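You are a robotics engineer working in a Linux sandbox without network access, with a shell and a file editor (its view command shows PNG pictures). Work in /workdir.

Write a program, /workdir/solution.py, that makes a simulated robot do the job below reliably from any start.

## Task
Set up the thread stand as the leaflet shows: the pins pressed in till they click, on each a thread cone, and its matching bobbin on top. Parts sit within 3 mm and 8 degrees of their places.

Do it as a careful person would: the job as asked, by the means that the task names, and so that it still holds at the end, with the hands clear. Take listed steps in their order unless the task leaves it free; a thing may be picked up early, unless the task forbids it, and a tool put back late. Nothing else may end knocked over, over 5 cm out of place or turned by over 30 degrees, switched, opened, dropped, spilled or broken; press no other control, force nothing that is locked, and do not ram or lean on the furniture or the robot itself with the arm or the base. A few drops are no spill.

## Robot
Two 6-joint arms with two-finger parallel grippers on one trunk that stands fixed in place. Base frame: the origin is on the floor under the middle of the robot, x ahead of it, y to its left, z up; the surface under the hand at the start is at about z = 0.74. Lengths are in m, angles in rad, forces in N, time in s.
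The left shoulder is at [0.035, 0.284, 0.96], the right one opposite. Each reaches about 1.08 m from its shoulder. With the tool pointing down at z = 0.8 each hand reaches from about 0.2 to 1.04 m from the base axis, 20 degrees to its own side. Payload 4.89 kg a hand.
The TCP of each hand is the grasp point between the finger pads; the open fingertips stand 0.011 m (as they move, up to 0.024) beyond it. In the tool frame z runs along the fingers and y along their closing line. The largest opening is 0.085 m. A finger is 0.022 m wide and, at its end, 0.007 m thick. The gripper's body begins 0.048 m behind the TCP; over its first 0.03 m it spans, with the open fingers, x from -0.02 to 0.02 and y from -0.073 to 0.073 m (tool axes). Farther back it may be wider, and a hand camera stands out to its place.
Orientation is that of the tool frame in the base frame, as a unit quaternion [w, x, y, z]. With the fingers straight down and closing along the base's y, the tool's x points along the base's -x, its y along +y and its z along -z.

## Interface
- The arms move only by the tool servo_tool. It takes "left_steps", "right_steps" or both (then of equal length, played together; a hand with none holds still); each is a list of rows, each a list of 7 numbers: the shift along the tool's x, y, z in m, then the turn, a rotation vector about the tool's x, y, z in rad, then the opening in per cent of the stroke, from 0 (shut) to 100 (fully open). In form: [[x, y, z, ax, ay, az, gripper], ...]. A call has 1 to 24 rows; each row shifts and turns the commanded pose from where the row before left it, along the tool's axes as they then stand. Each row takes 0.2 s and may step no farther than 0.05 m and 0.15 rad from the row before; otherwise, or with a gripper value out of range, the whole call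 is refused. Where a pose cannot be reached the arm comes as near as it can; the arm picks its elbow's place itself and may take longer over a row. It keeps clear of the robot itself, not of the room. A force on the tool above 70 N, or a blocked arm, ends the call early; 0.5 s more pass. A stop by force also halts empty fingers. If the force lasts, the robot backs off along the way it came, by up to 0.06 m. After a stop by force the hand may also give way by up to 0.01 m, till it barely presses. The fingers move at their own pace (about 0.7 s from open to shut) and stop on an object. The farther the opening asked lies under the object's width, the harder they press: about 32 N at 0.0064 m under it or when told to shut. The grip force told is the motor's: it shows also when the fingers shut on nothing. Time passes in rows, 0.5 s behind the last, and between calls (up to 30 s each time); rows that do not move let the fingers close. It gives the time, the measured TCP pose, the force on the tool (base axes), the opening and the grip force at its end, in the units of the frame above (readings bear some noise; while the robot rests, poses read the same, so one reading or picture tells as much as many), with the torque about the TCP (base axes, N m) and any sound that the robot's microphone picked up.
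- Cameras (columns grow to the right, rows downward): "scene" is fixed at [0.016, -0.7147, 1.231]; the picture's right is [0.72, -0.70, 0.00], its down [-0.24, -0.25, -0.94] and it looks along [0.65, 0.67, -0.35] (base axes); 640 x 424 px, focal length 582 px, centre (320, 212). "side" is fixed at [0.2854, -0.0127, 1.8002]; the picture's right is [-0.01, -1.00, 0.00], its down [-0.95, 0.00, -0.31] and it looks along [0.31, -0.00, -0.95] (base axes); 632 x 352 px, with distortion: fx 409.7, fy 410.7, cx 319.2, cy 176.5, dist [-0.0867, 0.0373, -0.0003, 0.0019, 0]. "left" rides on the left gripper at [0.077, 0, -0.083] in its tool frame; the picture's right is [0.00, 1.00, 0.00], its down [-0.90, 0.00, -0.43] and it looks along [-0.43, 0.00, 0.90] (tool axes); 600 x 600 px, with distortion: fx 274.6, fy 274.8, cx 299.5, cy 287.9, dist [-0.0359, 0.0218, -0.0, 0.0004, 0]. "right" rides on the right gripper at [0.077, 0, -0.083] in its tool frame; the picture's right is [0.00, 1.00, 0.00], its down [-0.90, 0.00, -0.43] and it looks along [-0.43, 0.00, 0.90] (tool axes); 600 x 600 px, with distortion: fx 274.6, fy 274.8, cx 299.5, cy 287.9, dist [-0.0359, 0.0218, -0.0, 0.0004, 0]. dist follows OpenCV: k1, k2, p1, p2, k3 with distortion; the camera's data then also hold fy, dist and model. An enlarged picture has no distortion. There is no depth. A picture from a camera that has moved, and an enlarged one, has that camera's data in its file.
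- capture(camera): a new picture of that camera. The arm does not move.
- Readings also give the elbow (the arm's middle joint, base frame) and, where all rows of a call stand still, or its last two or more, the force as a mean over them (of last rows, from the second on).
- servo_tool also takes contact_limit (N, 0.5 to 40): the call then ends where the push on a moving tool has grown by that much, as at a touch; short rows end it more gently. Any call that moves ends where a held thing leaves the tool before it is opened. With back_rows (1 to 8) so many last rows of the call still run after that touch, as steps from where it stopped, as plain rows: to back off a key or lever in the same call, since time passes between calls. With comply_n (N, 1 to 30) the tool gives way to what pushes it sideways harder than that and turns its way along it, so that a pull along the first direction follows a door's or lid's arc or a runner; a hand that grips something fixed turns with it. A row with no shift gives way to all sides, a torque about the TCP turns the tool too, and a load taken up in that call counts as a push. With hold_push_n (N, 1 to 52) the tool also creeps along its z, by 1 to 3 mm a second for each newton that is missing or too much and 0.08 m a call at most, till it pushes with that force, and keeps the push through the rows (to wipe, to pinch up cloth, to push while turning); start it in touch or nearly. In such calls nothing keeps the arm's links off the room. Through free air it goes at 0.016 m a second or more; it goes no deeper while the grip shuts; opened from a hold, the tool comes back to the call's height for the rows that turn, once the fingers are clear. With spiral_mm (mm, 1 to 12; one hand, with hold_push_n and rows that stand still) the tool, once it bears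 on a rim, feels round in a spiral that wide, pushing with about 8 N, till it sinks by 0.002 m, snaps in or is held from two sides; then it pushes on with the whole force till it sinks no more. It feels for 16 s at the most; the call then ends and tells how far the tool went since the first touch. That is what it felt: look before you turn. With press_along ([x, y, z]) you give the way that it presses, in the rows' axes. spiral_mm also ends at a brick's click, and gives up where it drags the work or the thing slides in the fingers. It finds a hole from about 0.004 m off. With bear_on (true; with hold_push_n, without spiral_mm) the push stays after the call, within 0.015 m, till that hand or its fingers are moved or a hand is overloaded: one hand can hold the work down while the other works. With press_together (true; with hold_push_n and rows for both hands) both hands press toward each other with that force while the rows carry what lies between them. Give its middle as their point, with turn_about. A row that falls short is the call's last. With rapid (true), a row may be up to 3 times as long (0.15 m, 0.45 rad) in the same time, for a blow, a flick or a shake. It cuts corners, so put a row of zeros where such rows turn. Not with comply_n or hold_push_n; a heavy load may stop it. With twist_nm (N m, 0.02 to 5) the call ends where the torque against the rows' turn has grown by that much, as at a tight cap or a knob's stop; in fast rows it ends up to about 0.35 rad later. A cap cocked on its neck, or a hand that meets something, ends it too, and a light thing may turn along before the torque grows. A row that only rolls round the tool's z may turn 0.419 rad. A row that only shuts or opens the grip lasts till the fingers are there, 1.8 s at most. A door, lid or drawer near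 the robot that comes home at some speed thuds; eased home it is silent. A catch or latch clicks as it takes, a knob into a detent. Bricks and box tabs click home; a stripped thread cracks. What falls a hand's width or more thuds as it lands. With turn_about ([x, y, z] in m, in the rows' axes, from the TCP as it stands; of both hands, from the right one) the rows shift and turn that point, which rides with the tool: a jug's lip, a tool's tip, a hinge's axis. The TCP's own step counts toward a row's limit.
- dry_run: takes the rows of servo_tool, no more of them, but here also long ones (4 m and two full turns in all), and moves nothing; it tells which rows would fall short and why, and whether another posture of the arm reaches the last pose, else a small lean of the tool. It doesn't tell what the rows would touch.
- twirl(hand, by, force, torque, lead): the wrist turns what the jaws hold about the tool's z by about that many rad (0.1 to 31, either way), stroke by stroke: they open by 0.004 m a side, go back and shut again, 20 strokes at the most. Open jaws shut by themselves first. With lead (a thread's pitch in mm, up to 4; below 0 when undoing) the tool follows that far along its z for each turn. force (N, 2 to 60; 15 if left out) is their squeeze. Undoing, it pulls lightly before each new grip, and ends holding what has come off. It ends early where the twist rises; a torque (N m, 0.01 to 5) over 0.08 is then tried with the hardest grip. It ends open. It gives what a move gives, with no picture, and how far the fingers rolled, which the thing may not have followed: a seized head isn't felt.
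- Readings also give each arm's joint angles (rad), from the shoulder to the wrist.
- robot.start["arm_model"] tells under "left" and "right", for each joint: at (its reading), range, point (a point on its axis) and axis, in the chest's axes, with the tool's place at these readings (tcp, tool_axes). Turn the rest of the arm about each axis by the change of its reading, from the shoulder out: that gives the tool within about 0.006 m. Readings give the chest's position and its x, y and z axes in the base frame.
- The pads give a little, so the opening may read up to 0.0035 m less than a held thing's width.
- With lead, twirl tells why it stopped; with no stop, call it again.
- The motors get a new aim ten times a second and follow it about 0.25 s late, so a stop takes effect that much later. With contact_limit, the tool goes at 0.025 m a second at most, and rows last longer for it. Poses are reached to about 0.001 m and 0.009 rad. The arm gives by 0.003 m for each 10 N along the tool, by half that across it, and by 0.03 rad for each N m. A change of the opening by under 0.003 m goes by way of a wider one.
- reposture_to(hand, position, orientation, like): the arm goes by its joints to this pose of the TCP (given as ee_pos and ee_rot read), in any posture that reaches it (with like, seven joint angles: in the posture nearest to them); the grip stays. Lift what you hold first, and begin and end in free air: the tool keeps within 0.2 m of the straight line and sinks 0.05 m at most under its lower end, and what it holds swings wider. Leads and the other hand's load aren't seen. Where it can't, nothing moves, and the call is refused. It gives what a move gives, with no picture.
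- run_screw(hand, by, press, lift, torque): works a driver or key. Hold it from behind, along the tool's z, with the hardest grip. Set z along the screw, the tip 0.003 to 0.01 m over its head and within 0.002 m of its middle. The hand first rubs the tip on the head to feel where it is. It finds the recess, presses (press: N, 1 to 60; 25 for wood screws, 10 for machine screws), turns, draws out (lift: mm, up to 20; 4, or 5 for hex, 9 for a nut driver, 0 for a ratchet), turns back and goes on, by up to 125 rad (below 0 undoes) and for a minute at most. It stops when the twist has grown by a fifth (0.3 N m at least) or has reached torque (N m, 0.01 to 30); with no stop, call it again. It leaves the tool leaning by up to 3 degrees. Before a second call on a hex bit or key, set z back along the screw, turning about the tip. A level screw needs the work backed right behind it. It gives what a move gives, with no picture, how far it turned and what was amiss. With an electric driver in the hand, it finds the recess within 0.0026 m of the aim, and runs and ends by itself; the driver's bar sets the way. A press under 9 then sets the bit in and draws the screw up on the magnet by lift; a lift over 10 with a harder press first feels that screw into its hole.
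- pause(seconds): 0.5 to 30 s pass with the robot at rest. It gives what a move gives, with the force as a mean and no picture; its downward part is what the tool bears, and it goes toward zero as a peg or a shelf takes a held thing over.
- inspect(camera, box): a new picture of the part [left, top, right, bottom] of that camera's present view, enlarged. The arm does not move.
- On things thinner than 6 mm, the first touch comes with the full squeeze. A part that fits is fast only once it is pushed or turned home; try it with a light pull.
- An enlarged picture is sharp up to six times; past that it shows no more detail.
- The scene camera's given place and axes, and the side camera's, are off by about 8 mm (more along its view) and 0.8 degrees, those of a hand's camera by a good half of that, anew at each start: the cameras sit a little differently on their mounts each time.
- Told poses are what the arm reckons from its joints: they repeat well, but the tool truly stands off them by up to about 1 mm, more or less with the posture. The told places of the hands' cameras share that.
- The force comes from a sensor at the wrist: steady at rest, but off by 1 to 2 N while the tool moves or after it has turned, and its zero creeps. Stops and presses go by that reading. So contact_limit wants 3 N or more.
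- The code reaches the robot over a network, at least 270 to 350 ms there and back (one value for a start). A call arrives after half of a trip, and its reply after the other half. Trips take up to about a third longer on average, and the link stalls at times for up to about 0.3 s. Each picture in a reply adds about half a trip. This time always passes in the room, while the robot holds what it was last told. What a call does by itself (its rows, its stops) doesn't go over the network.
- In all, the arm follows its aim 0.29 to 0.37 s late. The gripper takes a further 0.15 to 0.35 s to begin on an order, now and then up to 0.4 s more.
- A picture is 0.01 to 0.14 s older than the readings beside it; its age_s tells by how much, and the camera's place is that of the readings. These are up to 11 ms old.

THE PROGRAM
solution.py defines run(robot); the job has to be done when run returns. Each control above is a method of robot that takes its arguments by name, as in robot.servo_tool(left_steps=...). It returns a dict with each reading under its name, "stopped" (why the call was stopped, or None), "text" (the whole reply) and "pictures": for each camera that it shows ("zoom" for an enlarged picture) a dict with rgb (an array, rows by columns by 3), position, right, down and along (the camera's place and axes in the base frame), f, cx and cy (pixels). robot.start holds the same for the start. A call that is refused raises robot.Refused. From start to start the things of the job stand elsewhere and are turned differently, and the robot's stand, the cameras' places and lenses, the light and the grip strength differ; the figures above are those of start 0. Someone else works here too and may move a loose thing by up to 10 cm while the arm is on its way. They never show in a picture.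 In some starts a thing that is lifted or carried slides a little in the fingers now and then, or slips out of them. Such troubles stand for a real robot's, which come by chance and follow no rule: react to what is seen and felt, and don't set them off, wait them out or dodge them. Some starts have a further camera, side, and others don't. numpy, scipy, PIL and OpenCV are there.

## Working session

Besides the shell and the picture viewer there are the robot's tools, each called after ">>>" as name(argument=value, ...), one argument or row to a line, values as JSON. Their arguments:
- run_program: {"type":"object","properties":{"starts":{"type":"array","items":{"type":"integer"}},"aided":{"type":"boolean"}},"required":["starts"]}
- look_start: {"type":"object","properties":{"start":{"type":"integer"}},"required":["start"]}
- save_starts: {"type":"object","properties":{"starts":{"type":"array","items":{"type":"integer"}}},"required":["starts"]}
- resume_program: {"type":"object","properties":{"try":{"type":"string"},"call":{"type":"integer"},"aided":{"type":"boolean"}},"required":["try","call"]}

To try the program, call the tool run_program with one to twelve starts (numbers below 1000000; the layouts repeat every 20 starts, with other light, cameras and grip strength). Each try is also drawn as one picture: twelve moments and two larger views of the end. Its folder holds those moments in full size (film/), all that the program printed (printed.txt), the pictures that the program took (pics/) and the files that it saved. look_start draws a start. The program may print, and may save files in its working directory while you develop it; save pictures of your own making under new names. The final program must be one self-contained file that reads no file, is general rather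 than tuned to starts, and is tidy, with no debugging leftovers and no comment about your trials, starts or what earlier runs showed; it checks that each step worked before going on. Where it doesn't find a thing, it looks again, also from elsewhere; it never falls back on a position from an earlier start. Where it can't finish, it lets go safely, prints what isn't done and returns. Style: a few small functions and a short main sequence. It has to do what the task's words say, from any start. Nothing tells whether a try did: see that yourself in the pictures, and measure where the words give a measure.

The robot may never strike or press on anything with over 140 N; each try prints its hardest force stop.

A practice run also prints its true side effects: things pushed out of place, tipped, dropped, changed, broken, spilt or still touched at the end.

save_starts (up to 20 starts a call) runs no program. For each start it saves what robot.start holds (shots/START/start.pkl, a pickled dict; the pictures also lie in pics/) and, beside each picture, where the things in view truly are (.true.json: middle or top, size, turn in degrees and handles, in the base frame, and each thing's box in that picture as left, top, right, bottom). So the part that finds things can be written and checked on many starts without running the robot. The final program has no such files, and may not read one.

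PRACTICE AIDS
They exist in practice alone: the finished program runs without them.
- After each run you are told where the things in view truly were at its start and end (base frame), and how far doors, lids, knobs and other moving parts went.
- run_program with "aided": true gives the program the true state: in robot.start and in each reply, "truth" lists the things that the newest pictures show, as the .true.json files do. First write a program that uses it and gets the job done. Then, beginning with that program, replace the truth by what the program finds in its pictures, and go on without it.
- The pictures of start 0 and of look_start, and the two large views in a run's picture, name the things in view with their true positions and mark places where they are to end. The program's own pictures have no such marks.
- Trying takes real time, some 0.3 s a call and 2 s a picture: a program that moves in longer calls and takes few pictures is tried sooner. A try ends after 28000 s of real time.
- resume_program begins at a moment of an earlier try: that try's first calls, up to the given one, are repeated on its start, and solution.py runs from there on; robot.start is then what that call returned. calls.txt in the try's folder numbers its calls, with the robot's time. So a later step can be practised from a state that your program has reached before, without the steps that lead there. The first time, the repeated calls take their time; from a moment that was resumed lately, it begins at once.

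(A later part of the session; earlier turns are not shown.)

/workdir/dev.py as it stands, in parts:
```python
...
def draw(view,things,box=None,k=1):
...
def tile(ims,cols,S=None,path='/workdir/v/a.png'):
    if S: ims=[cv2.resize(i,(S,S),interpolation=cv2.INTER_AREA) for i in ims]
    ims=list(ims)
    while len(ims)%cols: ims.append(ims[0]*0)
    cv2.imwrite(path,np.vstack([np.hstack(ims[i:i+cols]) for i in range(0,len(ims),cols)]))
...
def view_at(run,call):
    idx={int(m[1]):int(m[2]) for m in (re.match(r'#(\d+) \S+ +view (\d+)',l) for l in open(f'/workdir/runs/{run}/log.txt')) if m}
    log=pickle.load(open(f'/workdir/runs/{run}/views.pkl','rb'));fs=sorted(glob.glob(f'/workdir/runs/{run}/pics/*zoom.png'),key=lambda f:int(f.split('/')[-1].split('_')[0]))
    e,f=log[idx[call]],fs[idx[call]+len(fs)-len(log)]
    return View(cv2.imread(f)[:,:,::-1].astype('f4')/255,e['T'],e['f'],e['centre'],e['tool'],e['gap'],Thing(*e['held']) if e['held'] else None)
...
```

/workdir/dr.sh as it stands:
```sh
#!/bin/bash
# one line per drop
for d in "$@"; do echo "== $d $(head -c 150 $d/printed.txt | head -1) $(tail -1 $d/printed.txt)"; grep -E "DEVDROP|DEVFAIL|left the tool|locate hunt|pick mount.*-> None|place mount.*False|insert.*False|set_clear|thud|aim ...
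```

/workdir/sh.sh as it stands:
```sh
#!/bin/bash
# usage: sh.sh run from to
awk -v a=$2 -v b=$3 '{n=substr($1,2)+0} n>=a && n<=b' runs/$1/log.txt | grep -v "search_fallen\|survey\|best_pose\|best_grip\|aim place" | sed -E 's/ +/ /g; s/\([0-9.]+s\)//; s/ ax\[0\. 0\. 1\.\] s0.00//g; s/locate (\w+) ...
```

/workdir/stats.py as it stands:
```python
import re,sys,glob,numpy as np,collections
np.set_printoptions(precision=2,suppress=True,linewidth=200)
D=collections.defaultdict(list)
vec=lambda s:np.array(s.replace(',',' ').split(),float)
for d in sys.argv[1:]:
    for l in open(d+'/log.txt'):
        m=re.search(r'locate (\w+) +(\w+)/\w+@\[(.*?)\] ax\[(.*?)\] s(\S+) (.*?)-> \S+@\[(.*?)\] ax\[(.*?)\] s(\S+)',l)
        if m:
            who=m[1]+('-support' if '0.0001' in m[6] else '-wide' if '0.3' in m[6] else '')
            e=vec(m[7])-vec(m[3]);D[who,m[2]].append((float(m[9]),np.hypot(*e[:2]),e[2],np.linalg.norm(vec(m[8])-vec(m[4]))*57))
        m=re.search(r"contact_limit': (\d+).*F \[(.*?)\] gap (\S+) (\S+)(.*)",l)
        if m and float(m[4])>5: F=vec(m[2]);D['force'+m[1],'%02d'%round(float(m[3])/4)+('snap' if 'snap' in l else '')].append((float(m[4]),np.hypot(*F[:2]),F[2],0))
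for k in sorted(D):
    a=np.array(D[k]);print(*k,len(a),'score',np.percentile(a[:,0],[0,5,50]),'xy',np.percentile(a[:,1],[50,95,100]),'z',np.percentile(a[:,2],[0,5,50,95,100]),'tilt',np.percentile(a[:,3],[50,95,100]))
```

>>> run_program(
  starts=[15,18,23,26,27,28,29,30,31,32,33,34],
)

```text
start 15: the program ran to its end; ended at 771 s after 344 calls; force stops 0; side effects: none; picture: runs/017_start15/film.png
truly, at the start (base frame, m): red thread cone middle [0.719, 0.205, 0.771], turned -67.0 degrees; large red bobbin middle [0.887, -0.494, 0.749], turned 151.0 degrees; orange thread cone middle [0.606, -0.094, 0.771], turned -120.0 degrees; large orange bobbin middle [0.737, -0.393, 0.749], turned -85.0 degrees; yellow thread cone middle [0.875, -0.035, 0.771], turned 177.0 degrees; large yellow bobbin middle [0.603, -0.246, 0.749], turned 35.0 degrees; green thread cone middle [0.783, 0.222, 0.771], turned -180.0 degrees; large green bobbin middle [0.77, -0.5, 0.749], turned -102.0 degrees; blue thread cone middle [0.685, 0.118, 0.771], turned -94.0 degrees; large blue bobbin middle [0.546, -0.172, 0.749], turned 63.0 degrees; purple thread cone middle [0.809, 0.098, 0.771], turned 13.0 degrees; large purple bobbin middle [0.817, -0.479, 0.749], turned -10.0 degrees; spool pin middle [0.788, -0.317, 0.798], turned -90.0 degrees; spool pin middle [0.788, -0.365, 0.798], turned -90.0 degrees; spool pin middle [0.788, -0.413, 0.798], turned -90.0 degrees; spool pin middle [0.836, -0.317, 0.798], turned -90.0 degrees
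truly, at the end (base frame, m): red thread cone middle [0.772, -0.056, 0.824], turned -43.0 degrees; large red bobbin middle [0.772, -0.056, 0.858], turned 150.0 degrees; orange thread cone middle [0.772, -0.129, 0.824], turned -120.0 degrees; large orange bobbin middle [0.772, -0.129, 0.858], turned -85.0 degrees; yellow thread cone middle [0.773, -0.204, 0.824], turned 132.0 degrees; large yellow bobbin middle [0.773, -0.203, 0.858], turned 36.0 degrees; green thread cone middle [0.704, -0.055, 0.802], turned 151.0 degrees; large green bobbin middle [0.704, -0.055, 0.836], turned -72.0 degrees; blue thread cone middle [0.704, -0.129, 0.802], turned -109.0 degrees; large blue bobbin middle [0.704, -0.13, 0.836], turned 53.0 degrees; purple thread cone middle [0.704, -0.204, 0.802], turned -22.0 degrees; large purple bobbin middle [0.705, -0.204, 0.836], turned 20.0 degrees; spool pin middle [0.772, -0.055, 0.824], turned -90.0 degrees; spool pin middle [0.773, -0.203, 0.824], turned -75.0 degrees; spool pin middle [0.704, -0.13, 0.802], turned -90.0 degrees; spool pin middle [0.772, -0.129, 0.824], turned -75.0 degrees
The thread stand is set up.
t [344, 771.2] cpu 115

start 18: the program ran to its end; ended at 774 s after 336 calls; force stops 0; side effects: none; picture: runs/017_start18/film.png
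truly, at the start (base frame, m): red thread cone middle [0.727, 0.269, 0.771], turned -138.0 degrees; large red bobbin middle [0.542, -0.422, 0.749], turned 124.0 degrees; orange thread cone middle [0.49, 0.142, 0.77], turned 50.0 degrees; large orange bobbin middle [0.823, -0.159, 0.749], turned 84.0 degrees; yellow thread cone middle [0.564, -0.132, 0.771], turned -151.0 degrees; large yellow bobbin middle [0.663, -0.354, 0.749], turned 46.0 degrees; green thread cone middle [0.825, -0.029, 0.771], turned 129.0 degrees; large green bobbin middle [0.831, -0.199, 0.749], turned -176.0 degrees; blue thread cone middle [0.797, 0.268, 0.771], turned 81.0 degrees; large blue bobbin middle [0.524, -0.359, 0.749], turned -68.0 degrees; purple thread cone middle [0.702, 0.195, 0.771], turned -116.0 degrees; large purple bobbin middle [0.74, -0.415, 0.749], turned -32.0 degrees; spool pin middle [0.738, -0.267, 0.798], turned -90.0 degrees; spool pin middle [0.738, -0.315, 0.798], turned -90.0 degrees; spool pin middle [0.738, -0.363, 0.798], turned -90.0 degrees; spool pin middle [0.786, -0.267, 0.798], turned -90.0 degrees
truly, at the end (base frame, m): red thread cone middle [0.722, -0.006, 0.824], turned -168.0 degrees; large red bobbin middle [0.722, -0.006, 0.858], turned 156.0 degrees; orange thread cone middle [0.721, -0.08, 0.824], turned 37.0 degrees; large orange bobbin middle [0.721, -0.08, 0.858], turned 159.0 degrees; yellow thread cone middle [0.722, -0.154, 0.824], turned -135.0 degrees; large yellow bobbin middle [0.722, -0.154, 0.858], turned 45.0 degrees; green thread cone middle [0.653, -0.006, 0.802], turned 114.0 degrees; large green bobbin middle [0.654, -0.006, 0.836], turned -176.0 degrees; blue thread cone middle [0.653, -0.079, 0.802], turned 37.0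 degrees; large blue bobbin middle [0.654, -0.079, 0.836], turned -54.0 degrees; purple thread cone middle [0.653, -0.154, 0.802], turned -132.0 degrees; large purple bobbin middle [0.653, -0.154, 0.836], turned -92.0 degrees; spool pin middle [0.721, -0.006, 0.824], turned -90.0 degrees; spool pin middle [0.721, -0.154, 0.824], turned -90.0 degrees; spool pin middle [0.653, -0.08, 0.802], turned -74.0 degrees; spool pin middle [0.721, -0.08, 0.824], turned -90.0 degrees
The thread stand is set up.
t [336, 774.1] cpu 103

start 23: the program ran to its end; ended at 704 s after 320 calls; force stops 0; side effects: none; picture: runs/017_start23/film.png
truly, at the start (base frame, m): red thread cone middle [0.664, 0.248, 0.771], turned 13.0 degrees; large red bobbin middle [0.533, -0.148, 0.749], turned 21.0 degrees; orange thread cone middle [0.774, -0.016, 0.771], turned -142.0 degrees; large orange bobbin middle [0.487, -0.183, 0.749], turned -29.0 degrees; yellow thread cone middle [0.561, 0.262, 0.771], turned 22.0 degrees; large yellow bobbin middle [0.742, -0.109, 0.749], turned 115.0 degrees; green thread cone middle [0.466, 0.076, 0.771], turned -23.0 degrees; large green bobbin middle [0.49, -0.259, 0.749], turned -90.0 degrees; blue thread cone middle [0.451, 0.173, 0.771], turned -64.0 degrees; large blue bobbin middle [0.53, -0.355, 0.749], turned -17.0 degrees; purple thread cone middle [0.679, 0.14, 0.771], turned 141.0 degrees; large purple bobbin middle [0.465, -0.333, 0.749], turned -53.0 degrees; spool pin middle [0.688, -0.217, 0.798], turned -90.0 degrees; spool pin middle [0.688, -0.265, 0.798], turned -90.0 degrees; spool pin middle [0.688, -0.313, 0.798], turned -90.0 degrees; spool pin middle [0.736, -0.217, 0.798], turned -90.0 degrees
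truly, at the end (base frame, m): red thread cone middle [0.67, 0.044, 0.824], turned -17.0 degrees; large red bobbin middle [0.671, 0.044, 0.858], turned 20.0 degrees; orange thread cone middle [0.671, -0.03, 0.824], turned -154.0 degrees; large orange bobbin middle [0.671, -0.03, 0.858], turned -29.0 degrees; yellow thread cone middle [0.67, -0.104, 0.824], turned 7.0 degrees; large yellow bobbin middle [0.671, -0.104, 0.858], turned -5.0 degrees; green thread cone middle [0.602, 0.044, 0.802], turned -23.0 degrees; large green bobbin middle [0.603, 0.044, 0.836], turned -91.0 degrees; blue thread cone middle [0.603, -0.029, 0.802], turned -63.0 degrees; large blue bobbin middle [0.603, -0.029, 0.836], turned -2.0 degrees; purple thread cone middle [0.603, -0.104, 0.802], turned 141.0 degrees; large purple bobbin middle [0.603, -0.104, 0.836], turned -39.0 degrees; spool pin middle [0.671, 0.044, 0.824], turned -90.0 degrees; spool pin middle [0.671, -0.104, 0.824], turned -90.0 degrees; spool pin middle [0.603, -0.03, 0.802], turned -75.0 degrees; spool pin middle [0.671, -0.03, 0.824], turned -90.0 degrees
The thread stand is set up.
t [320, 703.5] cpu 83

start 26: the program ran to its end; ended at 668 s after 320 calls; force stops 0; side effects: none; picture: runs/017_start26/film.png
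truly, at the start (base frame, m): red thread cone middle [0.762, 0.064, 0.771], turned 4.0 degrees; large red bobbin middle [0.463, -0.31, 0.749], turned 108.0 degrees; orange thread cone middle [0.715, 0.28, 0.771], turned 52.0 degrees; large orange bobbin middle [0.504, -0.137, 0.749], turned -117.0 degrees; yellow thread cone middle [0.791, 0.0, 0.771], turned 72.0 degrees; large yellow bobbin middle [0.749, -0.099, 0.749], turned 70.0 degrees; green thread cone middle [0.463, 0.174, 0.771], turned 91.0 degrees; large green bobbin middle [0.785, -0.247, 0.749], turned -89.0 degrees; blue thread cone middle [0.579, 0.342, 0.771], turned -20.0 degrees; large blue bobbin middle [0.451, 0.048, 0.749], turned -16.0 degrees; purple thread cone middle [0.743, 0.174, 0.771], turned -164.0 degrees; large purple bobbin middle [0.526, -0.032, 0.749], turned -167.0 degrees; spool pin middle [0.688, -0.167, 0.798], turned -90.0 degrees; spool pin middle [0.688, -0.215, 0.798], turned -90.0 degrees; spool pin middle [0.688, -0.263, 0.798], turned -90.0 degrees; spool pin middle [0.736, -0.167, 0.798], turned -90.0 degrees
truly, at the end (base frame, m): red thread cone middle [0.672, 0.093, 0.824], turned 19.0 degrees; large red bobbin middle [0.672, 0.093, 0.858], turned 122.0 degrees; orange thread cone middle [0.672, 0.02, 0.824], turned 37.0 degrees; large orange bobbin middle [0.672, 0.02, 0.858], turned -117.0 degrees; yellow thread cone middle [0.672, -0.054, 0.824], turned 73.0 degrees; large yellow bobbin middle [0.672, -0.053, 0.858], turned 70.0 degrees; green thread cone middle [0.603, 0.095, 0.802], turned 76.0 degrees; large green bobbin middle [0.603, 0.095, 0.836], turned -73.0 degrees; blue thread cone middle [0.603, 0.02, 0.802], turned -51.0 degrees; large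 blue bobbin middle [0.603, 0.02, 0.836], turned -16.0 degrees; purple thread cone middle [0.602, -0.053, 0.802], turned -180.0 degrees; large purple bobbin middle [0.602, -0.053, 0.836], turned -167.0 degrees; spool pin middle [0.671, 0.094, 0.824], turned -75.0 degrees; spool pin middle [0.671, -0.054, 0.824], turned -90.0 degrees; spool pin middle [0.603, 0.02, 0.802], turned -90.0 degrees; spool pin middle [0.671, 0.02, 0.824], turned -90.0 degrees
The thread stand is set up.
t [320, 667.7] cpu 83

start 27: the program ran to its end; ended at 899 s after 377 calls; force stops 0; side effects: none; picture: runs/017_start27/film.png
truly, at the start (base frame, m): red thread cone middle [0.483, 0.103, 0.771], turned -39.0 degrees; large red bobbin middle [0.638, -0.464, 0.749], turned 178.0 degrees; orange thread cone middle [0.529, 0.196, 0.771], turned -5.0 degrees; large orange bobbin middle [0.449, -0.151, 0.749], turned 29.0 degrees; yellow thread cone middle [0.439, 0.035, 0.77], turned -76.0 degrees; large yellow bobbin middle [0.776, -0.473, 0.749], turned 124.0 degrees; green thread cone middle [0.709, 0.208, 0.771], turned 133.0 degrees; large green bobbin middle [0.474, -0.273, 0.749], turned 4.0 degrees; blue thread cone middle [0.771, -0.151, 0.771], turned -30.0 degrees; large blue bobbin middle [0.699, -0.468, 0.749], turned -174.0 degrees; purple thread cone middle [0.76, -0.243, 0.771], turned -98.0 degrees; large purple bobbin middle [0.532, -0.469, 0.749], turned -38.0 degrees; spool pin middle [0.688, -0.317, 0.798], turned -90.0 degrees; spool pin middle [0.688, -0.365, 0.798], turned -90.0 degrees; spool pin middle [0.688, -0.413, 0.798], turned -90.0 degrees; spool pin middle [0.736, -0.317, 0.798], turned -90.0 degrees
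truly, at the end (base frame, m): red thread cone middle [0.671, -0.056, 0.824], turned -24.0 degrees; large red bobbin middle [0.671, -0.055, 0.858], turned -167.0 degrees; orange thread cone middle [0.67, -0.13, 0.824], turned -5.0 degrees; large orange bobbin middle [0.671, -0.13, 0.858], turned 30.0 degrees; yellow thread cone middle [0.671, -0.205, 0.824], turned -68.0 degrees; large yellow bobbin middle [0.671, -0.205, 0.858], turned 146.0 degrees; green thread cone middle [0.602, -0.056, 0.802], turned 103.0 degrees; large green bobbin middle [0.602, -0.056, 0.836], turned 18.0 degrees; blue thread cone middle [0.602, -0.13, 0.802], turned -15.0 degrees; large blue bobbin middle [0.602, -0.129, 0.836], turned -114.0 degrees; purple thread cone middle [0.603, -0.204, 0.802], turned -69.0 degrees; large purple bobbin middle [0.603, -0.205, 0.836], turned -24.0 degrees; spool pin middle [0.671, -0.056, 0.824], turned -90.0 degrees; spool pin middle [0.671, -0.204, 0.824], turned -45.0 degrees; spool pin middle [0.603, -0.13, 0.802], turned 142.0 degrees; spool pin middle [0.671, -0.13, 0.824], turned -74.0 degrees
The thread stand is set up.
t [377, 899.3] cpu 178

start 28: the program ran to its end; ended at 761 s after 340 calls; force stops 0; side effects: none; picture: runs/017_start28/film.png
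truly, at the start (base frame, m): red thread cone middle [0.521, 0.267, 0.771], turned -72.0 degrees; large red bobbin middle [0.541, -0.447, 0.746], turned 146.0 degrees; orange thread cone middle [0.763, 0.135, 0.771], turned -5.0 degrees; large orange bobbin middle [0.501, -0.325, 0.749], turned 109.0 degrees; yellow thread cone middle [0.482, 0.173, 0.771], turned -46.0 degrees; large yellow bobbin middle [0.459, 0.052, 0.749], turned 71.0 degrees; green thread cone middle [0.519, 0.075, 0.771], turned 179.0 degrees; large green bobbin middle [0.567, -0.203, 0.749], turned 168.0 degrees; blue thread cone middle [0.754, 0.292, 0.771], turned 36.0 degrees; large blue bobbin middle [0.758, 0.002, 0.749], turned 138.0 degrees; purple thread cone middle [0.658, 0.251, 0.771], turned -139.0 degrees; large purple bobbin middle [0.515, -0.03, 0.749], turned -18.0 degrees; spool pin middle [0.688, -0.217, 0.798], turned -90.0 degrees; spool pin middle [0.688, -0.265, 0.798], turned -90.0 degrees; spool pin middle [0.688, -0.313, 0.798], turned -90.0 degrees; spool pin middle [0.736, -0.217, 0.798], turned -90.0 degrees
truly, at the end (base frame, m): red thread cone middle [0.672, 0.043, 0.824], turned -83.0 degrees; large red bobbin middle [0.672, 0.043, 0.858], turned 146.0 degrees; orange thread cone middle [0.67, -0.03, 0.824], turned -35.0 degrees; large orange bobbin middle [0.671, -0.031, 0.858], turned 109.0 degrees; yellow thread cone middle [0.67, -0.105, 0.824], turned -61.0 degrees; large yellow bobbin middle [0.671, -0.105, 0.858], turned 56.0 degrees; green thread cone middle [0.603, 0.044, 0.802], turned 172.0 degrees; large green bobbin middle [0.603, 0.043, 0.836], turned 168.0 degrees; blue thread cone middle [0.604, -0.03, 0.802], turned 7.0 degrees;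 large blue bobbin middle [0.604, -0.03, 0.836], turned -87.0 degrees; purple thread cone middle [0.603, -0.105, 0.802], turned -141.0 degrees; large purple bobbin middle [0.603, -0.105, 0.836], turned -18.0 degrees; spool pin middle [0.671, 0.043, 0.824], turned -105.0 degrees; spool pin middle [0.671, -0.105, 0.824], turned -105.0 degrees; spool pin middle [0.603, -0.031, 0.802], turned -88.0 degrees; spool pin middle [0.671, -0.031, 0.824], turned -105.0 degrees
The thread stand is set up.
t [340, 760.6] cpu 106

start 29: the program ran to its end; ended at 892 s after 371 calls; force stops 0; side effects: none; picture: runs/017_start29/film.png
truly, at the start (base frame, m): red thread cone middle [0.516, 0.284, 0.771], turned 150.0 degrees; large red bobbin middle [0.559, -0.31, 0.749], turned 177.0 degrees; orange thread cone middle [0.461, 0.016, 0.771], turned 88.0 degrees; large orange bobbin middle [0.459, 0.082, 0.749], turned -47.0 degrees; yellow thread cone middle [0.785, 0.295, 0.771], turned -66.0 degrees; large yellow bobbin middle [0.562, -0.245, 0.749], turned -89.0 degrees; green thread cone middle [0.615, 0.133, 0.771], turned 65.0 degrees; large green bobbin middle [0.715, -0.403, 0.749], turned 135.0 degrees; blue thread cone middle [0.786, 0.173, 0.771], turned 6.0 degrees; large blue bobbin middle [0.441, -0.114, 0.748], turned -156.0 degrees; purple thread cone middle [0.663, 0.325, 0.771], turned -165.0 degrees; large purple bobbin middle [0.516, -0.362, 0.749], turned 141.0 degrees; spool pin middle [0.688, -0.217, 0.798], turned -90.0 degrees; spool pin middle [0.688, -0.265, 0.798], turned -90.0 degrees; spool pin middle [0.688, -0.313, 0.798], turned -90.0 degrees; spool pin middle [0.736, -0.217, 0.798], turned -90.0 degrees
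truly, at the end (base frame, m): red thread cone middle [0.671, 0.044, 0.824], turned 151.0 degrees; large red bobbin middle [0.671, 0.044, 0.858], turned -168.0 degrees; orange thread cone middle [0.672, -0.03, 0.824], turned 88.0 degrees; large orange bobbin middle [0.672, -0.03, 0.858], turned -47.0 degrees; yellow thread cone middle [0.67, -0.105, 0.824], turned -97.0 degrees; large yellow bobbin middle [0.671, -0.104, 0.858], turned -90.0 degrees; green thread cone middle [0.604, 0.044, 0.802], turned 82.0 degrees; large green bobbin middle [0.603, 0.044, 0.836], turned 150.0 degrees; blue thread cone middle [0.604, -0.03, 0.802], turned -8.0 degrees; large blue bobbin middle [0.604, -0.03, 0.836], turned 159.0 degrees; purple thread cone middle [0.602, -0.103, 0.802], turned 166.0 degrees; large purple bobbin middle [0.602, -0.103, 0.836], turned 141.0 degrees; spool pin middle [0.671, 0.044, 0.824], turned -105.0 degrees; spool pin middle [0.671, -0.104, 0.824], turned -105.0 degrees; spool pin middle [0.603, -0.03, 0.802], turned -75.0 degrees; spool pin middle [0.671, -0.03, 0.824], turned -105.0 degrees
The thread stand is set up.
t [371, 891.6] cpu 186

start 30: the program ran to its end; ended at 802 s after 341 calls; force stops 0; side effects: none; picture: runs/017_start30/film.png
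truly, at the start (base frame, m): red thread cone middle [0.569, 0.332, 0.771], turned -137.0 degrees; large red bobbin middle [0.856, -0.314, 0.749], turned -65.0 degrees; orange thread cone middle [0.675, 0.21, 0.771], turned 14.0 degrees; large orange bobbin middle [0.886, -0.035, 0.749], turned 165.0 degrees; yellow thread cone middle [0.574, 0.189, 0.771], turned 87.0 degrees; large yellow bobbin middle [0.585, -0.152, 0.749], turned 169.0 degrees; green thread cone middle [0.75, 0.338, 0.771], turned -29.0 degrees; large green bobbin middle [0.714, -0.207, 0.749], turned 8.0 degrees; blue thread cone middle [0.833, 0.35, 0.771], turned 108.0 degrees; large blue bobbin middle [0.546, 0.05, 0.749], turned -103.0 degrees; purple thread cone middle [0.849, 0.129, 0.771], turned 2.0 degrees; large purple bobbin middle [0.67, -0.156, 0.749], turned -43.0 degrees; spool pin middle [0.788, -0.167, 0.798], turned -90.0 degrees; spool pin middle [0.788, -0.215, 0.798], turned -90.0 degrees; spool pin middle [0.788, -0.263, 0.798], turned -90.0 degrees; spool pin middle [0.836, -0.167, 0.798], turned -90.0 degrees
truly, at the end (base frame, m): red thread cone middle [0.771, 0.094, 0.824], turned -167.0 degrees; large red bobbin middle [0.772, 0.094, 0.858], turned -65.0 degrees; orange thread cone middle [0.771, 0.019, 0.824], turned -3.0 degrees; large orange bobbin middle [0.771, 0.019, 0.858], turned 150.0 degrees; yellow thread cone middle [0.771, -0.054, 0.824], turned 73.0 degrees; large yellow bobbin middle [0.772, -0.055, 0.858], turned 170.0 degrees; green thread cone middle [0.703, 0.094, 0.802], turned -58.0 degrees; large green bobbin middle [0.704, 0.094, 0.836], turned 8.0 degrees; blue thread cone middle [0.703, 0.02, 0.802], turned 79.0 degrees; large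 blue bobbin middle [0.703, 0.02, 0.836], turned -134.0 degrees; purple thread cone middle [0.703, -0.054, 0.802], turned -13.0 degrees; large purple bobbin middle [0.704, -0.054, 0.836], turned -43.0 degrees; spool pin middle [0.771, 0.094, 0.824], turned -45.0 degrees; spool pin middle [0.771, -0.054, 0.824], turned -90.0 degrees; spool pin middle [0.703, 0.02, 0.802], turned -90.0 degrees; spool pin middle [0.771, 0.02, 0.824], turned -90.0 degrees
The thread stand is set up.
t [341, 801.6] cpu 120

start 31: the program ran to its end; ended at 721 s after 326 calls; force stops 0; side effects: none; picture: runs/017_start31/film.png
truly, at the start (base frame, m): red thread cone middle [0.487, 0.305, 0.771], turned -161.0 degrees; large red bobbin middle [0.734, -0.374, 0.749], turned -50.0 degrees; orange thread cone middle [0.628, 0.2, 0.771], turned -95.0 degrees; large orange bobbin middle [0.456, 0.095, 0.749], turned -23.0 degrees; yellow thread cone middle [0.48, 0.212, 0.771], turned 69.0 degrees; large yellow bobbin middle [0.618, -0.369, 0.749], turned -167.0 degrees; green thread cone middle [0.646, 0.123, 0.771], turned 177.0 degrees; large green bobbin middle [0.485, -0.175, 0.749], turned 46.0 degrees; blue thread cone middle [0.774, 0.298, 0.771], turned 92.0 degrees; large blue bobbin middle [0.53, 0.11, 0.749], turned 35.0 degrees; purple thread cone middle [0.475, -0.001, 0.771], turned -121.0 degrees; large purple bobbin middle [0.541, -0.114, 0.749], turned -8.0 degrees; spool pin middle [0.688, -0.217, 0.798], turned -90.0 degrees; spool pin middle [0.688, -0.265, 0.798], turned -90.0 degrees; spool pin middle [0.688, -0.313, 0.798], turned -90.0 degrees; spool pin middle [0.736, -0.217, 0.798], turned -90.0 degrees
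truly, at the end (base frame, m): red thread cone middle [0.671, 0.044, 0.824], turned -171.0 degrees; large red bobbin middle [0.671, 0.045, 0.858], turned -49.0 degrees; orange thread cone middle [0.671, -0.03, 0.824], turned -95.0 degrees; large orange bobbin middle [0.671, -0.03, 0.858], turned -23.0 degrees; yellow thread cone middle [0.671, -0.104, 0.824], turned 39.0 degrees; large yellow bobbin middle [0.672, -0.104, 0.858], turned -152.0 degrees; green thread cone middle [0.604, 0.045, 0.802], turned -157.0 degrees; large green bobbin middle [0.604, 0.044, 0.836], turned 47.0 degrees; blue thread cone middle [0.603, -0.029, 0.802], turned 62.0 degrees; large blue bobbin middle [0.603, -0.029, 0.836], turned 35.0 degrees; purple thread cone middle [0.603, -0.104, 0.802], turned -137.0 degrees; large purple bobbin middle [0.604, -0.104, 0.836], turned 22.0 degrees; spool pin middle [0.671, 0.044, 0.824], turned -105.0 degrees; spool pin middle [0.672, -0.104, 0.824], turned -105.0 degrees; spool pin middle [0.603, -0.03, 0.802], turned -147.0 degrees; spool pin middle [0.671, -0.03, 0.824], turned -105.0 degrees
The thread stand is set up.
t [326, 720.9] cpu 109

start 32: the program ran to its end; ended at 702 s after 320 calls; force stops 0; side effects: none; picture: runs/017_start32/film.png
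truly, at the start (base frame, m): red thread cone middle [0.736, 0.274, 0.771], turned -71.0 degrees; large red bobbin middle [0.525, -0.48, 0.746], turned 0.0 degrees; orange thread cone middle [0.749, 0.08, 0.771], turned -38.0 degrees; large orange bobbin middle [0.659, -0.437, 0.749], turned 161.0 degrees; yellow thread cone middle [0.572, -0.056, 0.771], turned -97.0 degrees; large yellow bobbin middle [0.843, -0.024, 0.749], turned 143.0 degrees; green thread cone middle [0.695, 0.207, 0.771], turned -151.0 degrees; large green bobbin middle [0.52, -0.136, 0.749], turned 11.0 degrees; blue thread cone middle [0.49, 0.042, 0.77], turned -46.0 degrees; large blue bobbin middle [0.838, -0.35, 0.749], turned -54.0 degrees; purple thread cone middle [0.814, 0.176, 0.771], turned -61.0 degrees; large purple bobbin middle [0.823, -0.121, 0.749], turned 118.0 degrees; spool pin middle [0.738, -0.267, 0.798], turned -90.0 degrees; spool pin middle [0.738, -0.315, 0.798], turned -90.0 degrees; spool pin middle [0.738, -0.363, 0.798], turned -90.0 degrees; spool pin middle [0.786, -0.267, 0.798], turned -90.0 degrees
truly, at the end (base frame, m): red thread cone middle [0.721, -0.007, 0.824], turned -98.0 degrees; large red bobbin middle [0.722, -0.007, 0.858], turned 15.0 degrees; orange thread cone middle [0.721, -0.08, 0.824], turned -23.0 degrees; large orange bobbin middle [0.721, -0.081, 0.858], turned 176.0 degrees; yellow thread cone middle [0.721, -0.154, 0.824], turned -83.0 degrees; large yellow bobbin middle [0.721, -0.154, 0.858], turned 142.0 degrees; green thread cone middle [0.653, -0.005, 0.802], turned 178.0 degrees; large green bobbin middle [0.652, -0.006, 0.836], turned 11.0 degrees; blue thread cone middle [0.653, -0.079, 0.802], turned -46.0 degrees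; large blue bobbin middle [0.653, -0.08, 0.836], turned -39.0 degrees; purple thread cone middle [0.654, -0.153, 0.802], turned -76.0 degrees; large purple bobbin middle [0.654, -0.154, 0.836], turned 88.0 degrees; spool pin middle [0.721, -0.006, 0.824], turned -106.0 degrees; spool pin middle [0.721, -0.154, 0.824], turned -90.0 degrees; spool pin middle [0.653, -0.08, 0.802], turned -75.0 degrees; spool pin middle [0.721, -0.08, 0.824], turned -90.0 degrees
The thread stand is set up.
t [320, 702.0] cpu 77

start 33: the program ran to its end; ended at 687 s after 320 calls; force stops 0; side effects: none; picture: runs/017_start33/film.png
truly, at the start (base frame, m): red thread cone middle [0.603, 0.292, 0.771], turned -105.0 degrees; large red bobbin middle [0.465, -0.089, 0.749], turned 98.0 degrees; orange thread cone middle [0.467, 0.149, 0.771], turned 40.0 degrees; large orange bobbin middle [0.6, -0.32, 0.749], turned 27.0 degrees; yellow thread cone middle [0.509, 0.366, 0.771], turned 127.0 degrees; large yellow bobbin middle [0.782, 0.049, 0.749], turned -160.0 degrees; green thread cone middle [0.471, 0.271, 0.771], turned -35.0 degrees; large green bobbin middle [0.648, -0.369, 0.747], turned -68.0 degrees; blue thread cone middle [0.723, 0.214, 0.771], turned 30.0 degrees; large blue bobbin middle [0.511, -0.202, 0.749], turned -88.0 degrees; purple thread cone middle [0.603, 0.227, 0.771], turned -179.0 degrees; large purple bobbin middle [0.465, -0.226, 0.749], turned 175.0 degrees; spool pin middle [0.688, -0.167, 0.798], turned -90.0 degrees; spool pin middle [0.688, -0.215, 0.798], turned -90.0 degrees; spool pin middle [0.688, -0.263, 0.798], turned -90.0 degrees; spool pin middle [0.736, -0.167, 0.798], turned -90.0 degrees
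truly, at the end (base frame, m): red thread cone middle [0.67, 0.093, 0.824], turned -104.0 degrees; large red bobbin middle [0.67, 0.094, 0.858], turned 112.0 degrees; orange thread cone middle [0.671, 0.019, 0.824], turned 25.0 degrees; large orange bobbin middle [0.671, 0.02, 0.858], turned 43.0 degrees; yellow thread cone middle [0.671, -0.053, 0.824], turned 97.0 degrees; large yellow bobbin middle [0.671, -0.053, 0.858], turned -161.0 degrees; green thread cone middle [0.602, 0.095, 0.802], turned -51.0 degrees; large green bobbin middle [0.602, 0.095, 0.836], turned -54.0 degrees; blue thread cone middle [0.603, 0.02, 0.802], turned 15.0 degrees; large blue bobbin middle [0.603, 0.02, 0.836], turned -88.0 degrees; purple thread cone middle [0.603, -0.054, 0.802], turned 166.0 degrees; large purple bobbin middle [0.603, -0.054, 0.836], turned 175.0 degrees; spool pin middle [0.671, 0.094, 0.824], turned -90.0 degrees; spool pin middle [0.671, -0.054, 0.824], turned -105.0 degrees; spool pin middle [0.603, 0.02, 0.802], turned -90.0 degrees; spool pin middle [0.671, 0.02, 0.824], turned -105.0 degrees
The thread stand is set up.
t [320, 686.8] cpu 75

start 34: the program ran to its end; ended at 749 s after 329 calls; force stops 0; side effects: none; picture: runs/017_start34/film.png
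truly, at the start (base frame, m): red thread cone middle [0.59, 0.224, 0.771], turned -149.0 degrees; large red bobbin middle [0.602, -0.363, 0.749], turned 68.0 degrees; orange thread cone middle [0.69, 0.115, 0.771], turned 21.0 degrees; large orange bobbin middle [0.507, -0.194, 0.749], turned -9.0 degrees; yellow thread cone middle [0.842, 0.184, 0.771], turned -61.0 degrees; large yellow bobbin middle [0.496, -0.312, 0.749], turned -141.0 degrees; green thread cone middle [0.519, 0.002, 0.771], turned 138.0 degrees; large green bobbin middle [0.664, -0.326, 0.749], turned -178.0 degrees; blue thread cone middle [0.811, -0.061, 0.771], turned -109.0 degrees; large blue bobbin middle [0.844, -0.155, 0.749], turned -35.0 degrees; purple thread cone middle [0.827, 0.073, 0.771], turned -78.0 degrees; large purple bobbin middle [0.544, -0.147, 0.749], turned 52.0 degrees; spool pin middle [0.738, -0.317, 0.798], turned -90.0 degrees; spool pin middle [0.738, -0.365, 0.798], turned -90.0 degrees; spool pin middle [0.738, -0.413, 0.798], turned -90.0 degrees; spool pin middle [0.786, -0.317, 0.798], turned -90.0 degrees
truly, at the end (base frame, m): red thread cone middle [0.721, -0.055, 0.824], turned -149.0 degrees; large red bobbin middle [0.722, -0.055, 0.858], turned 84.0 degrees; orange thread cone middle [0.722, -0.128, 0.824], turned 21.0 degrees; large orange bobbin middle [0.722, -0.128, 0.858], turned -10.0 degrees; yellow thread cone middle [0.722, -0.202, 0.824], turned -106.0 degrees; large yellow bobbin middle [0.722, -0.202, 0.858], turned -141.0 degrees; green thread cone middle [0.653, -0.056, 0.802], turned 137.0 degrees; large green bobbin middle [0.653, -0.056, 0.836], turned -165.0 degrees; blue thread cone middle [0.653, -0.13, 0.802], turned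 -109.0 degrees; large blue bobbin middle [0.654, -0.13, 0.836], turned -35.0 degrees; purple thread cone middle [0.655, -0.203, 0.802], turned -97.0 degrees; large purple bobbin middle [0.655, -0.203, 0.836], turned 51.0 degrees; spool pin middle [0.721, -0.055, 0.824], turned -75.0 degrees; spool pin middle [0.722, -0.203, 0.824], turned -75.0 degrees; spool pin middle [0.654, -0.129, 0.802], turned -75.0 degrees; spool pin middle [0.722, -0.129, 0.824], turned -75.0 degrees
The thread stand is set up.
t [329, 749.0] cpu 90
```

```bash
cd /workdir; W=900 ./dr.sh runs/017* | sed -E 's/The thread stand is set up. //; s/\| stopped in row[^;]*//g' | grep -v '^$'; python stats.py runs/017* | cut -c1-220
```

```text
== runs/017_start15 t [344, 771.2] cpu 115
#140 pick None ;#305 heard: thud ; the commanded pose is now the;
== runs/017_start18 t [336, 774.1] cpu 103
#206 heard: thud ; the commanded pose is now the ;
== runs/017_start23 t [320, 703.5] cpu 83
== runs/017_start26 t [320, 667.7] cpu 83
== runs/017_start27 t [377, 899.3] cpu 178
#114 set_clear;#140 heard: thud ; the commanded pose is now the;#160 set_clear;
== runs/017_start28 t [340, 760.6] cpu 106
#143 LEFT;
== runs/017_start29 t [371, 891.6] cpu 186
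#127 heard: thud ; the commanded pose is now the;#145 heard: thud ; the commanded pose is now the;#147 set_clear;#150 pick None ;#179 insert place right T[ 600.1 -105.2 839.3][ 0.254 -0.101 -0.003] -> False ;
== runs/017_start30 t [341, 801.6] cpu 120
#197 pick None ;
== runs/017_start31 t [326, 720.9] cpu 109
#215 pick None ;
== runs/017_start32 t [320, 702.0] cpu 77
== runs/017_start33 t [320, 686.8] cpu 75
== runs/017_start34 t [329, 749.0] cpu 90
#279 pick None ;
aim-support cone 72 score [0.86 0.88 0.91] xy [0.84 1.71 2.55] z [0. 0. 0. 0. 0.] tilt [0. 0. 0.]
aim-support hole 73 score [0.98 0.99 0.99] xy [0.32 1.33 1.71] z [0. 0. 0. 0. 0.] tilt [0. 0. 0.]
aim-support pin 72 score [0.71 0.81 0.88] xy [0.41 1.4  1.73] z [0. 0. 0. 0. 0.] tilt [0. 0. 0.]
force30 01snap 65 score [20.1  20.22 33.4 ] xy [1.97 3.09 4.22] z [ 8.5   8.82 10.8  13.   13.7 ] tilt [0. 0. 0.]
force30 02snap 7 score [24.7  24.91 27.  ] xy [1.63 2.94 3.05] z [10.1  10.22 11.3  13.4  13.7 ] tilt [0. 0. 0.]
force4 01 67 score [20.1 20.5 33.3] xy [0.61 1.2  1.75] z [-4.9  -4.6  -3.3  -1.95  0.8 ] tilt [0. 0. 0.]
force4 02 8 score [24.7  24.73 26.45] xy [0.73 1.63 1.91] z [-4.3  -4.26 -3.5  -0.68  0.3 ] tilt [0. 0. 0.]
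force4 06 72 score [21.2  21.71 34.85] xy [0.51 1.06 1.28] z [-0.8 -0.3  0.8  1.8  2.1] tilt [0. 0. 0.]
force4 08 52 score [21.8  22.71 34.95] xy [0.44 1.12 1.63] z [-0.6   0.01  0.6   1.88  2.6 ] tilt [0. 0. 0.]
force4 09 20 score [21.1  21.77 31.9 ] xy [0.36 0.71 0.89] z [0.   0.1  0.75 1.01 1.1 ] tilt [0. 0. 0.]
pick bobbin 148 score [0.34 0.81 0.89] xy [ 0.29  1.58 10.46] z [-1.6 -0.5  0.1  0.4  0.6] tilt [0.35 6.62 9.28]
pick cone 154 score [0.22 0.9  0.94] xy [0.28 2.46 8.95] z [-1.3 -0.3  0.   0.3  0.6] tilt [0.08 0.81 5.76]
pick pin 159 score [0.5  0.88 0.93] xy [ 0.22  0.86 10.1 ] z [-1.   -0.4   0.    0.21  3.7 ] tilt [0.08 0.64 2.53]
see_load bobbin 72 score [0.91 0.91 0.94] xy [0.32 0.61 0.76] z [-0.8 -0.6  0.   0.5  0.7] tilt [0.   0.08 0.11]
see_load cone 72 score [0.9  0.92 0.95] xy [0.34 0.71 1.78] z [-6.3  -0.85 -0.2   0.5   0.6 ] tilt [0.17 0.39 0.45]
see_load pin 73 score [0.61 0.9  0.94] xy [0.32 0.85 1.53] z [-4.1  -1.64  0.    0.6   1.6 ] tilt [0.08 0.21 0.31]
see_load-wide bobbin 72 score [0.9  0.92 0.94] xy [0.4  0.8  1.02] z [-0.1 -0.1  0.   0.1  0.2] tilt [0.25 0.55 0.85]
see_load-wide cone 72 score [0.57 0.91 0.94] xy [0.41 0.88 2.01] z [-0.2  -0.14 -0.1   0.1   0.2 ] tilt [0.31 0.59 4.38]
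see_load-wide pin 73 score [0.73 0.87 0.94] xy [0.32 1.48 4.75] z [-0.1  0.   0.   0.1  4.6] tilt [0.18 1.28 5.8 ]
sits bobbin 73 score [0.38 0.81 0.86] xy [0.51 1.03 5.06] z [-5.   -0.4  -0.1   0.14  0.3 ] tilt [0.08 0.16 0.21]
sits cone 74 score [0.07 0.92 0.94] xy [ 0.55  0.95 14.21] z [-7.7 -0.4 -0.1  0.2  3.5] tilt [0.17 0.31 0.53]
sits pin 4 score [0.17 0.18 0.26] xy [2.99 6.94 7.62] z [-1.3  -1.19 -0.45  4.12  4.9 ] tilt [0.15 0.22 0.23]
```

View /workdir/runs/017_start29/film.png

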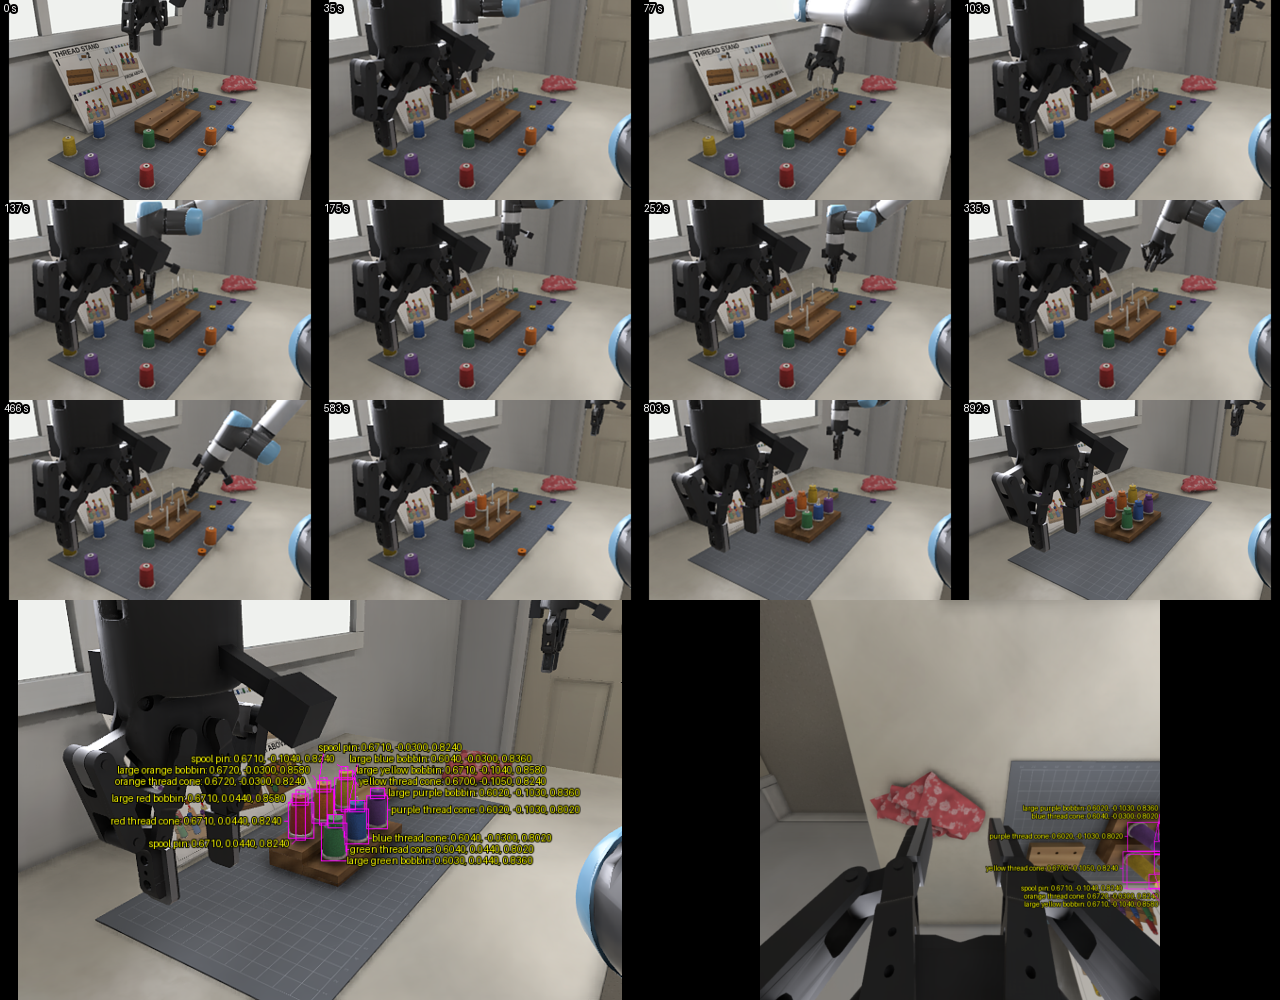

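```bash
cd /workdir && ./sh.sh 017_start29 135 186 175 | grep -v " view\|sits\|gap 14\|gap 13\|gap 20\|set_down"; python -c "
from dev import *
ims=[]
for s,c in ((29,135),(29,140),(29,150),(29,168),(29,176),(29,181)):
    r='017_start%d'%s
    for d in (0,-1,1):
        try: ims.append(draw(view_at(r,c+d),[]));break
        except KeyError: pass
tile(ims,6,240)"
```

```text
#135 note pin/white@[ 687.6 -233.3 773.5] ax[-0.607 0.735 -0.3 ] s0.94
#135 choose -> (pin/white@[ 687.6 -233.3 773.5] ax[-0.607 0.735 -0.3 ] s0.94 None) 
#137 pick -> pin/white@[ 687.6 -232.9 774.2] ax[-0.604 0.732 -0.316] s0.92 
#139 pick -> pin/white@[ 687.7 -232.8 774.7] ax[-0.602 0.733 -0.316] s0.65 
#143 r 1 [ 640.3 -185.3 772.1] F [-0.2, -0.2, 0.5] gap 5.7 33.7 
#143 pick -> right 
#144 r 24 [ 520.4 -266.3 926.3] F [0.2, -2.9, -0.3] gap 5.7 33.7 
#145 r 11 [ 489.6 -287.4 820.6] F [-0.7, -3.3, -0.7] gap 0.0 28.7 heard: thud | stopped in row 11 (right hand): the held thing left the tool; the commanded pose is now the mea
#147 set_clear mount (right left) right pin/white@[ 604.4 -104.4 753. ] -> None 
#147 choose -> (pin/white@[ 482. -221.5 752.5] ax[ 0.129 -0.989 -0.07 ] s0.65 pin/white@[ 604.4 -104.4 753. ]) 
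#150 pick -> pin/white@[ 480. -211.6 756.2] ax[ 0.124 -0.986 -0.114] s0.50 
#150 pick -> None 
#154 note pin/white@[ 483.5 -243.1 750.6] ax[-0.096 0.994 -0.047] s0.93
#154 choose -> (pin/white@[ 483.5 -243.1 750.6] ax[-0.096 0.994 -0.047] s0.93 pin/white@[ 604.4 -104.4 753. ]) 
#156 pick -> pin/white@[ 483.2 -242.8 751.8] ax[-0.093 0.993 -0.071] s0.94 
#158 pick -> pin/white@[ 483.7 -242.7 752.1] ax[-0.093 0.994 -0.057] s0.98 
#162 r 1 [ 476.3 -176.1 764.2] F [-0.2, 0.2, 0.0] gap 5.7 34.5 
#162 pick -> right 
#163 r 24 [ 581.9 -113.2 969. ] F [0.8, 1.5, 4.7] gap 5.9 34.3 
#164 r 6 [ 588.5 -109.4 862. ] F [1.2, 1.6, 4.4] gap 0.0 29.3 
#167 place place right pin purple -> False 
#167 choose -> (pin/white@[ 611.7 -102.2 757.9] ax[-0.001 0.002 1. ] s0.70 pin/white@[ 604.4 -104.4 753. ]) 
#169 pick -> pin/white@[ 611. -102.5 757.5] ax[0.006 0.007 1. ] s0.77 
#171 pick -> pin/white@[ 611. -102.6 757.6] ax[0.021 0.013 1. ] s0.68 
#174 r 1 [ 611.7 -101.2 849.8] F [-0.5, 0.4, 0.0] gap 5.9 34.3 
#174 pick -> right 
#175 r 11 [ 602.9 -104.6 887.1] F [-0.5, 0.4, 0.2] gap 5.9 34.7 
#176 see_load -> pin/white@[ 603.2 -104.8 795.1] ax[0.004 0.002 1. ] s0.61 
#176 see_load -> pin/white@[ 599.3 -105.8 800. ] ax[0.101 0.024 0.995] s0.73 
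#176 aim -> hole/dark@[ 604. -104.4 765. ] ax[0. 0. 1.] s0.99 
#177 r 2 [ 599.5 -105. 857.3] F [-0.6, 0.2, 0.8] gap 5.9 34.6 
#178 r 1 cl4 [ 599.7 -104.9 850.4] F [0.3, 0.2, -0.5] gap 5.7 33.6 stopped in row 1 (right hand): TOUCH
#179 r 1 [ 599.8 -104.9 850.8] F [0.4, 0.2, -0.7] gap 5.7 33.8 
#179 insert place right T[ 600.1 -105.2 839.3][ 0.254 -0.101 -0.003] -> False 
#180 r 11 [ 598.1 -105.7 882.3] F [0.2, -0.6, -0.1] gap 5.7 33.9 
#181 see_load -> pin/white@[ 604.1 -104.1 796.8] ax[-0.002 -0.006 1. ] s0.71 
#181 see_load -> pin/white@[ 602.9 -104.6 796.5] ax[0.082 0.024 0.996] s0.95 
#181 aim -> hole/dark@[ 604.1 -104.2 765. ] ax[0. 0. 1.] s0.99 
#182 r 2 [ 591.9 -107.6 855.4] F [0.0, -0.4, 0.2] gap 5.7 33.7 
#183 r 1 cl4 [ 592.7 -107.2 843.4] F [0.7, 0.9, -3.9] gap 5.7 33.8 stopped in row 1 (right hand): TOUCH
#184 r 1 [ 592.8 -107.3 843.9] F [0.1, 0.8, -3.8] gap 5.7 34.2 
#185 r 2 cl30 [ 593.1 -107.5 838.7] F [-1.3, -1.5, 10.8] gap 5.7 34.1 heard: snap
#186 r 2 [ 593.1 -107.6 839.3] F [0.1, -0.5, -3.6] gap 5.7 34.2 
#186 insert place right T[ 593.9 -107.2 837.5][ 0.263 -0.19 0.004] -> True 
```

View /workdir/v/a.png

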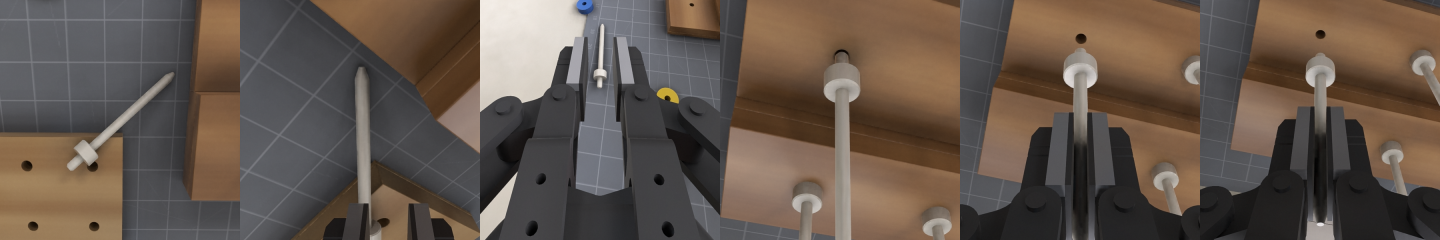

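```bash
cd /workdir && ./sh.sh 017_start29 158 165 175 | grep -v "view"; ./sh.sh 017_start27 95 98 200; ./sh.sh 017_start27 137 141 200; cat > solution.py <<'E'
import numpy as np
from scipy.spatial.transform import Rotation
def run(robot):
    def shot():
        r=robot.inspect(camera='right',box=[200,240,400,440])
    shot()
    R=Rotation.from_quat(np.roll(robot.start['right_ee_rot'],-1)).as_matrix()
    for i in range(3):
        r=robot.pause(seconds=2);print('pause',r['right_finger_gap'],r['right_grip_force'])
    shot()
    for dz in (-.03,.03,-.03,.03,-.03,.03):
        r=robot.servo_tool(right_steps=[[*(R.T@(0,0,dz)).tolist(),0,0,0,0]]*3+[[0]*7]);print(dz,r['right_finger_gap'],r['right_grip_force'],r['stopped']);shot()
        if r['right_finger_gap']<.002: break
E
```

```text
#158 pick -> pin/white@[ 483.7 -242.7 752.1] ax[-0.093 0.994 -0.057] s0.98 
#159 r 2 [ 476.1 -176.2 795.4] F [-2.3, -3.4, -4.3] gap 14.0 0.0 
#160 r 2 cl4 [ 476.3 -176.1 764.1] F [-0.5, 0.0, 1.5] gap 14.0 0.0 stopped in row 2 (right hand): TOUCH
#161 r 1 [ 476.3 -176.1 764.1] F [-0.3, -0.2, 0.8] gap 14.0 0.1 
#162 r 1 [ 476.3 -176.1 764.2] F [-0.2, 0.2, 0.0] gap 5.7 34.5 
#162 pick -> right 
#163 r 24 [ 581.9 -113.2 969. ] F [0.8, 1.5, 4.7] gap 5.9 34.3 
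#164 r 6 [ 588.5 -109.4 862. ] F [1.2, 1.6, 4.4] gap 0.0 29.3 
#165 r 1 [ 588.6 -109.4 862.1] F [1.2, 2.1, 4.5] gap 20.0 0.0 
#95 r 19 [602. -57.2 886.3] F [0.6, -0.3, 0.9] gap 0.0 21.6 
#96 r 1 [602. -57.2 886.4] F [0.4, -0.9, 1.0] gap 20.0 0.1 
#97 r 2 [601.8 -57. 924.4] F [0.3, -0.4, 0.9] gap 20.0 0.2 
#98 view 29 right sits T[601. -57.6 924.6][-0.525 -0.002 0.003]
#98 sits -> pin/white@[599.2 -55.9 752.4] ax[ 0. -0.001 1. ] s0.25 
#98 sits place right pin/white@[601.8 -57. 753. ] -> False 
#98 place place right pin green -> False 
#137 r 2 [ 688.4 -413.9 886.1] F [1.5, -0.6, 0.0] gap 20.0 0.1 
#138 r 3 cl4 [ 687.6 -413.3 839.6] F [-0.6, 0.6, -0.4] gap 20.0 0.0 
#139 r 1 [ 687.5 -413.3 839.7] F [-0.8, 0.2, -1.0] gap 6.0 26.6 
#139 pick -> right 
#140 r 18 [ 605.4 -130.5 883.5] F [0.4, -0.2, -0.1] gap 0.0 22.3 heard: thud | stopped in row 18 (right hand): the held thing left the tool; the commanded pose is now the measured one
#141 r 1 [ 605.3 -130.5 883.7] F [0.4, 0.0, -0.5] gap 0.0 22.7 
```

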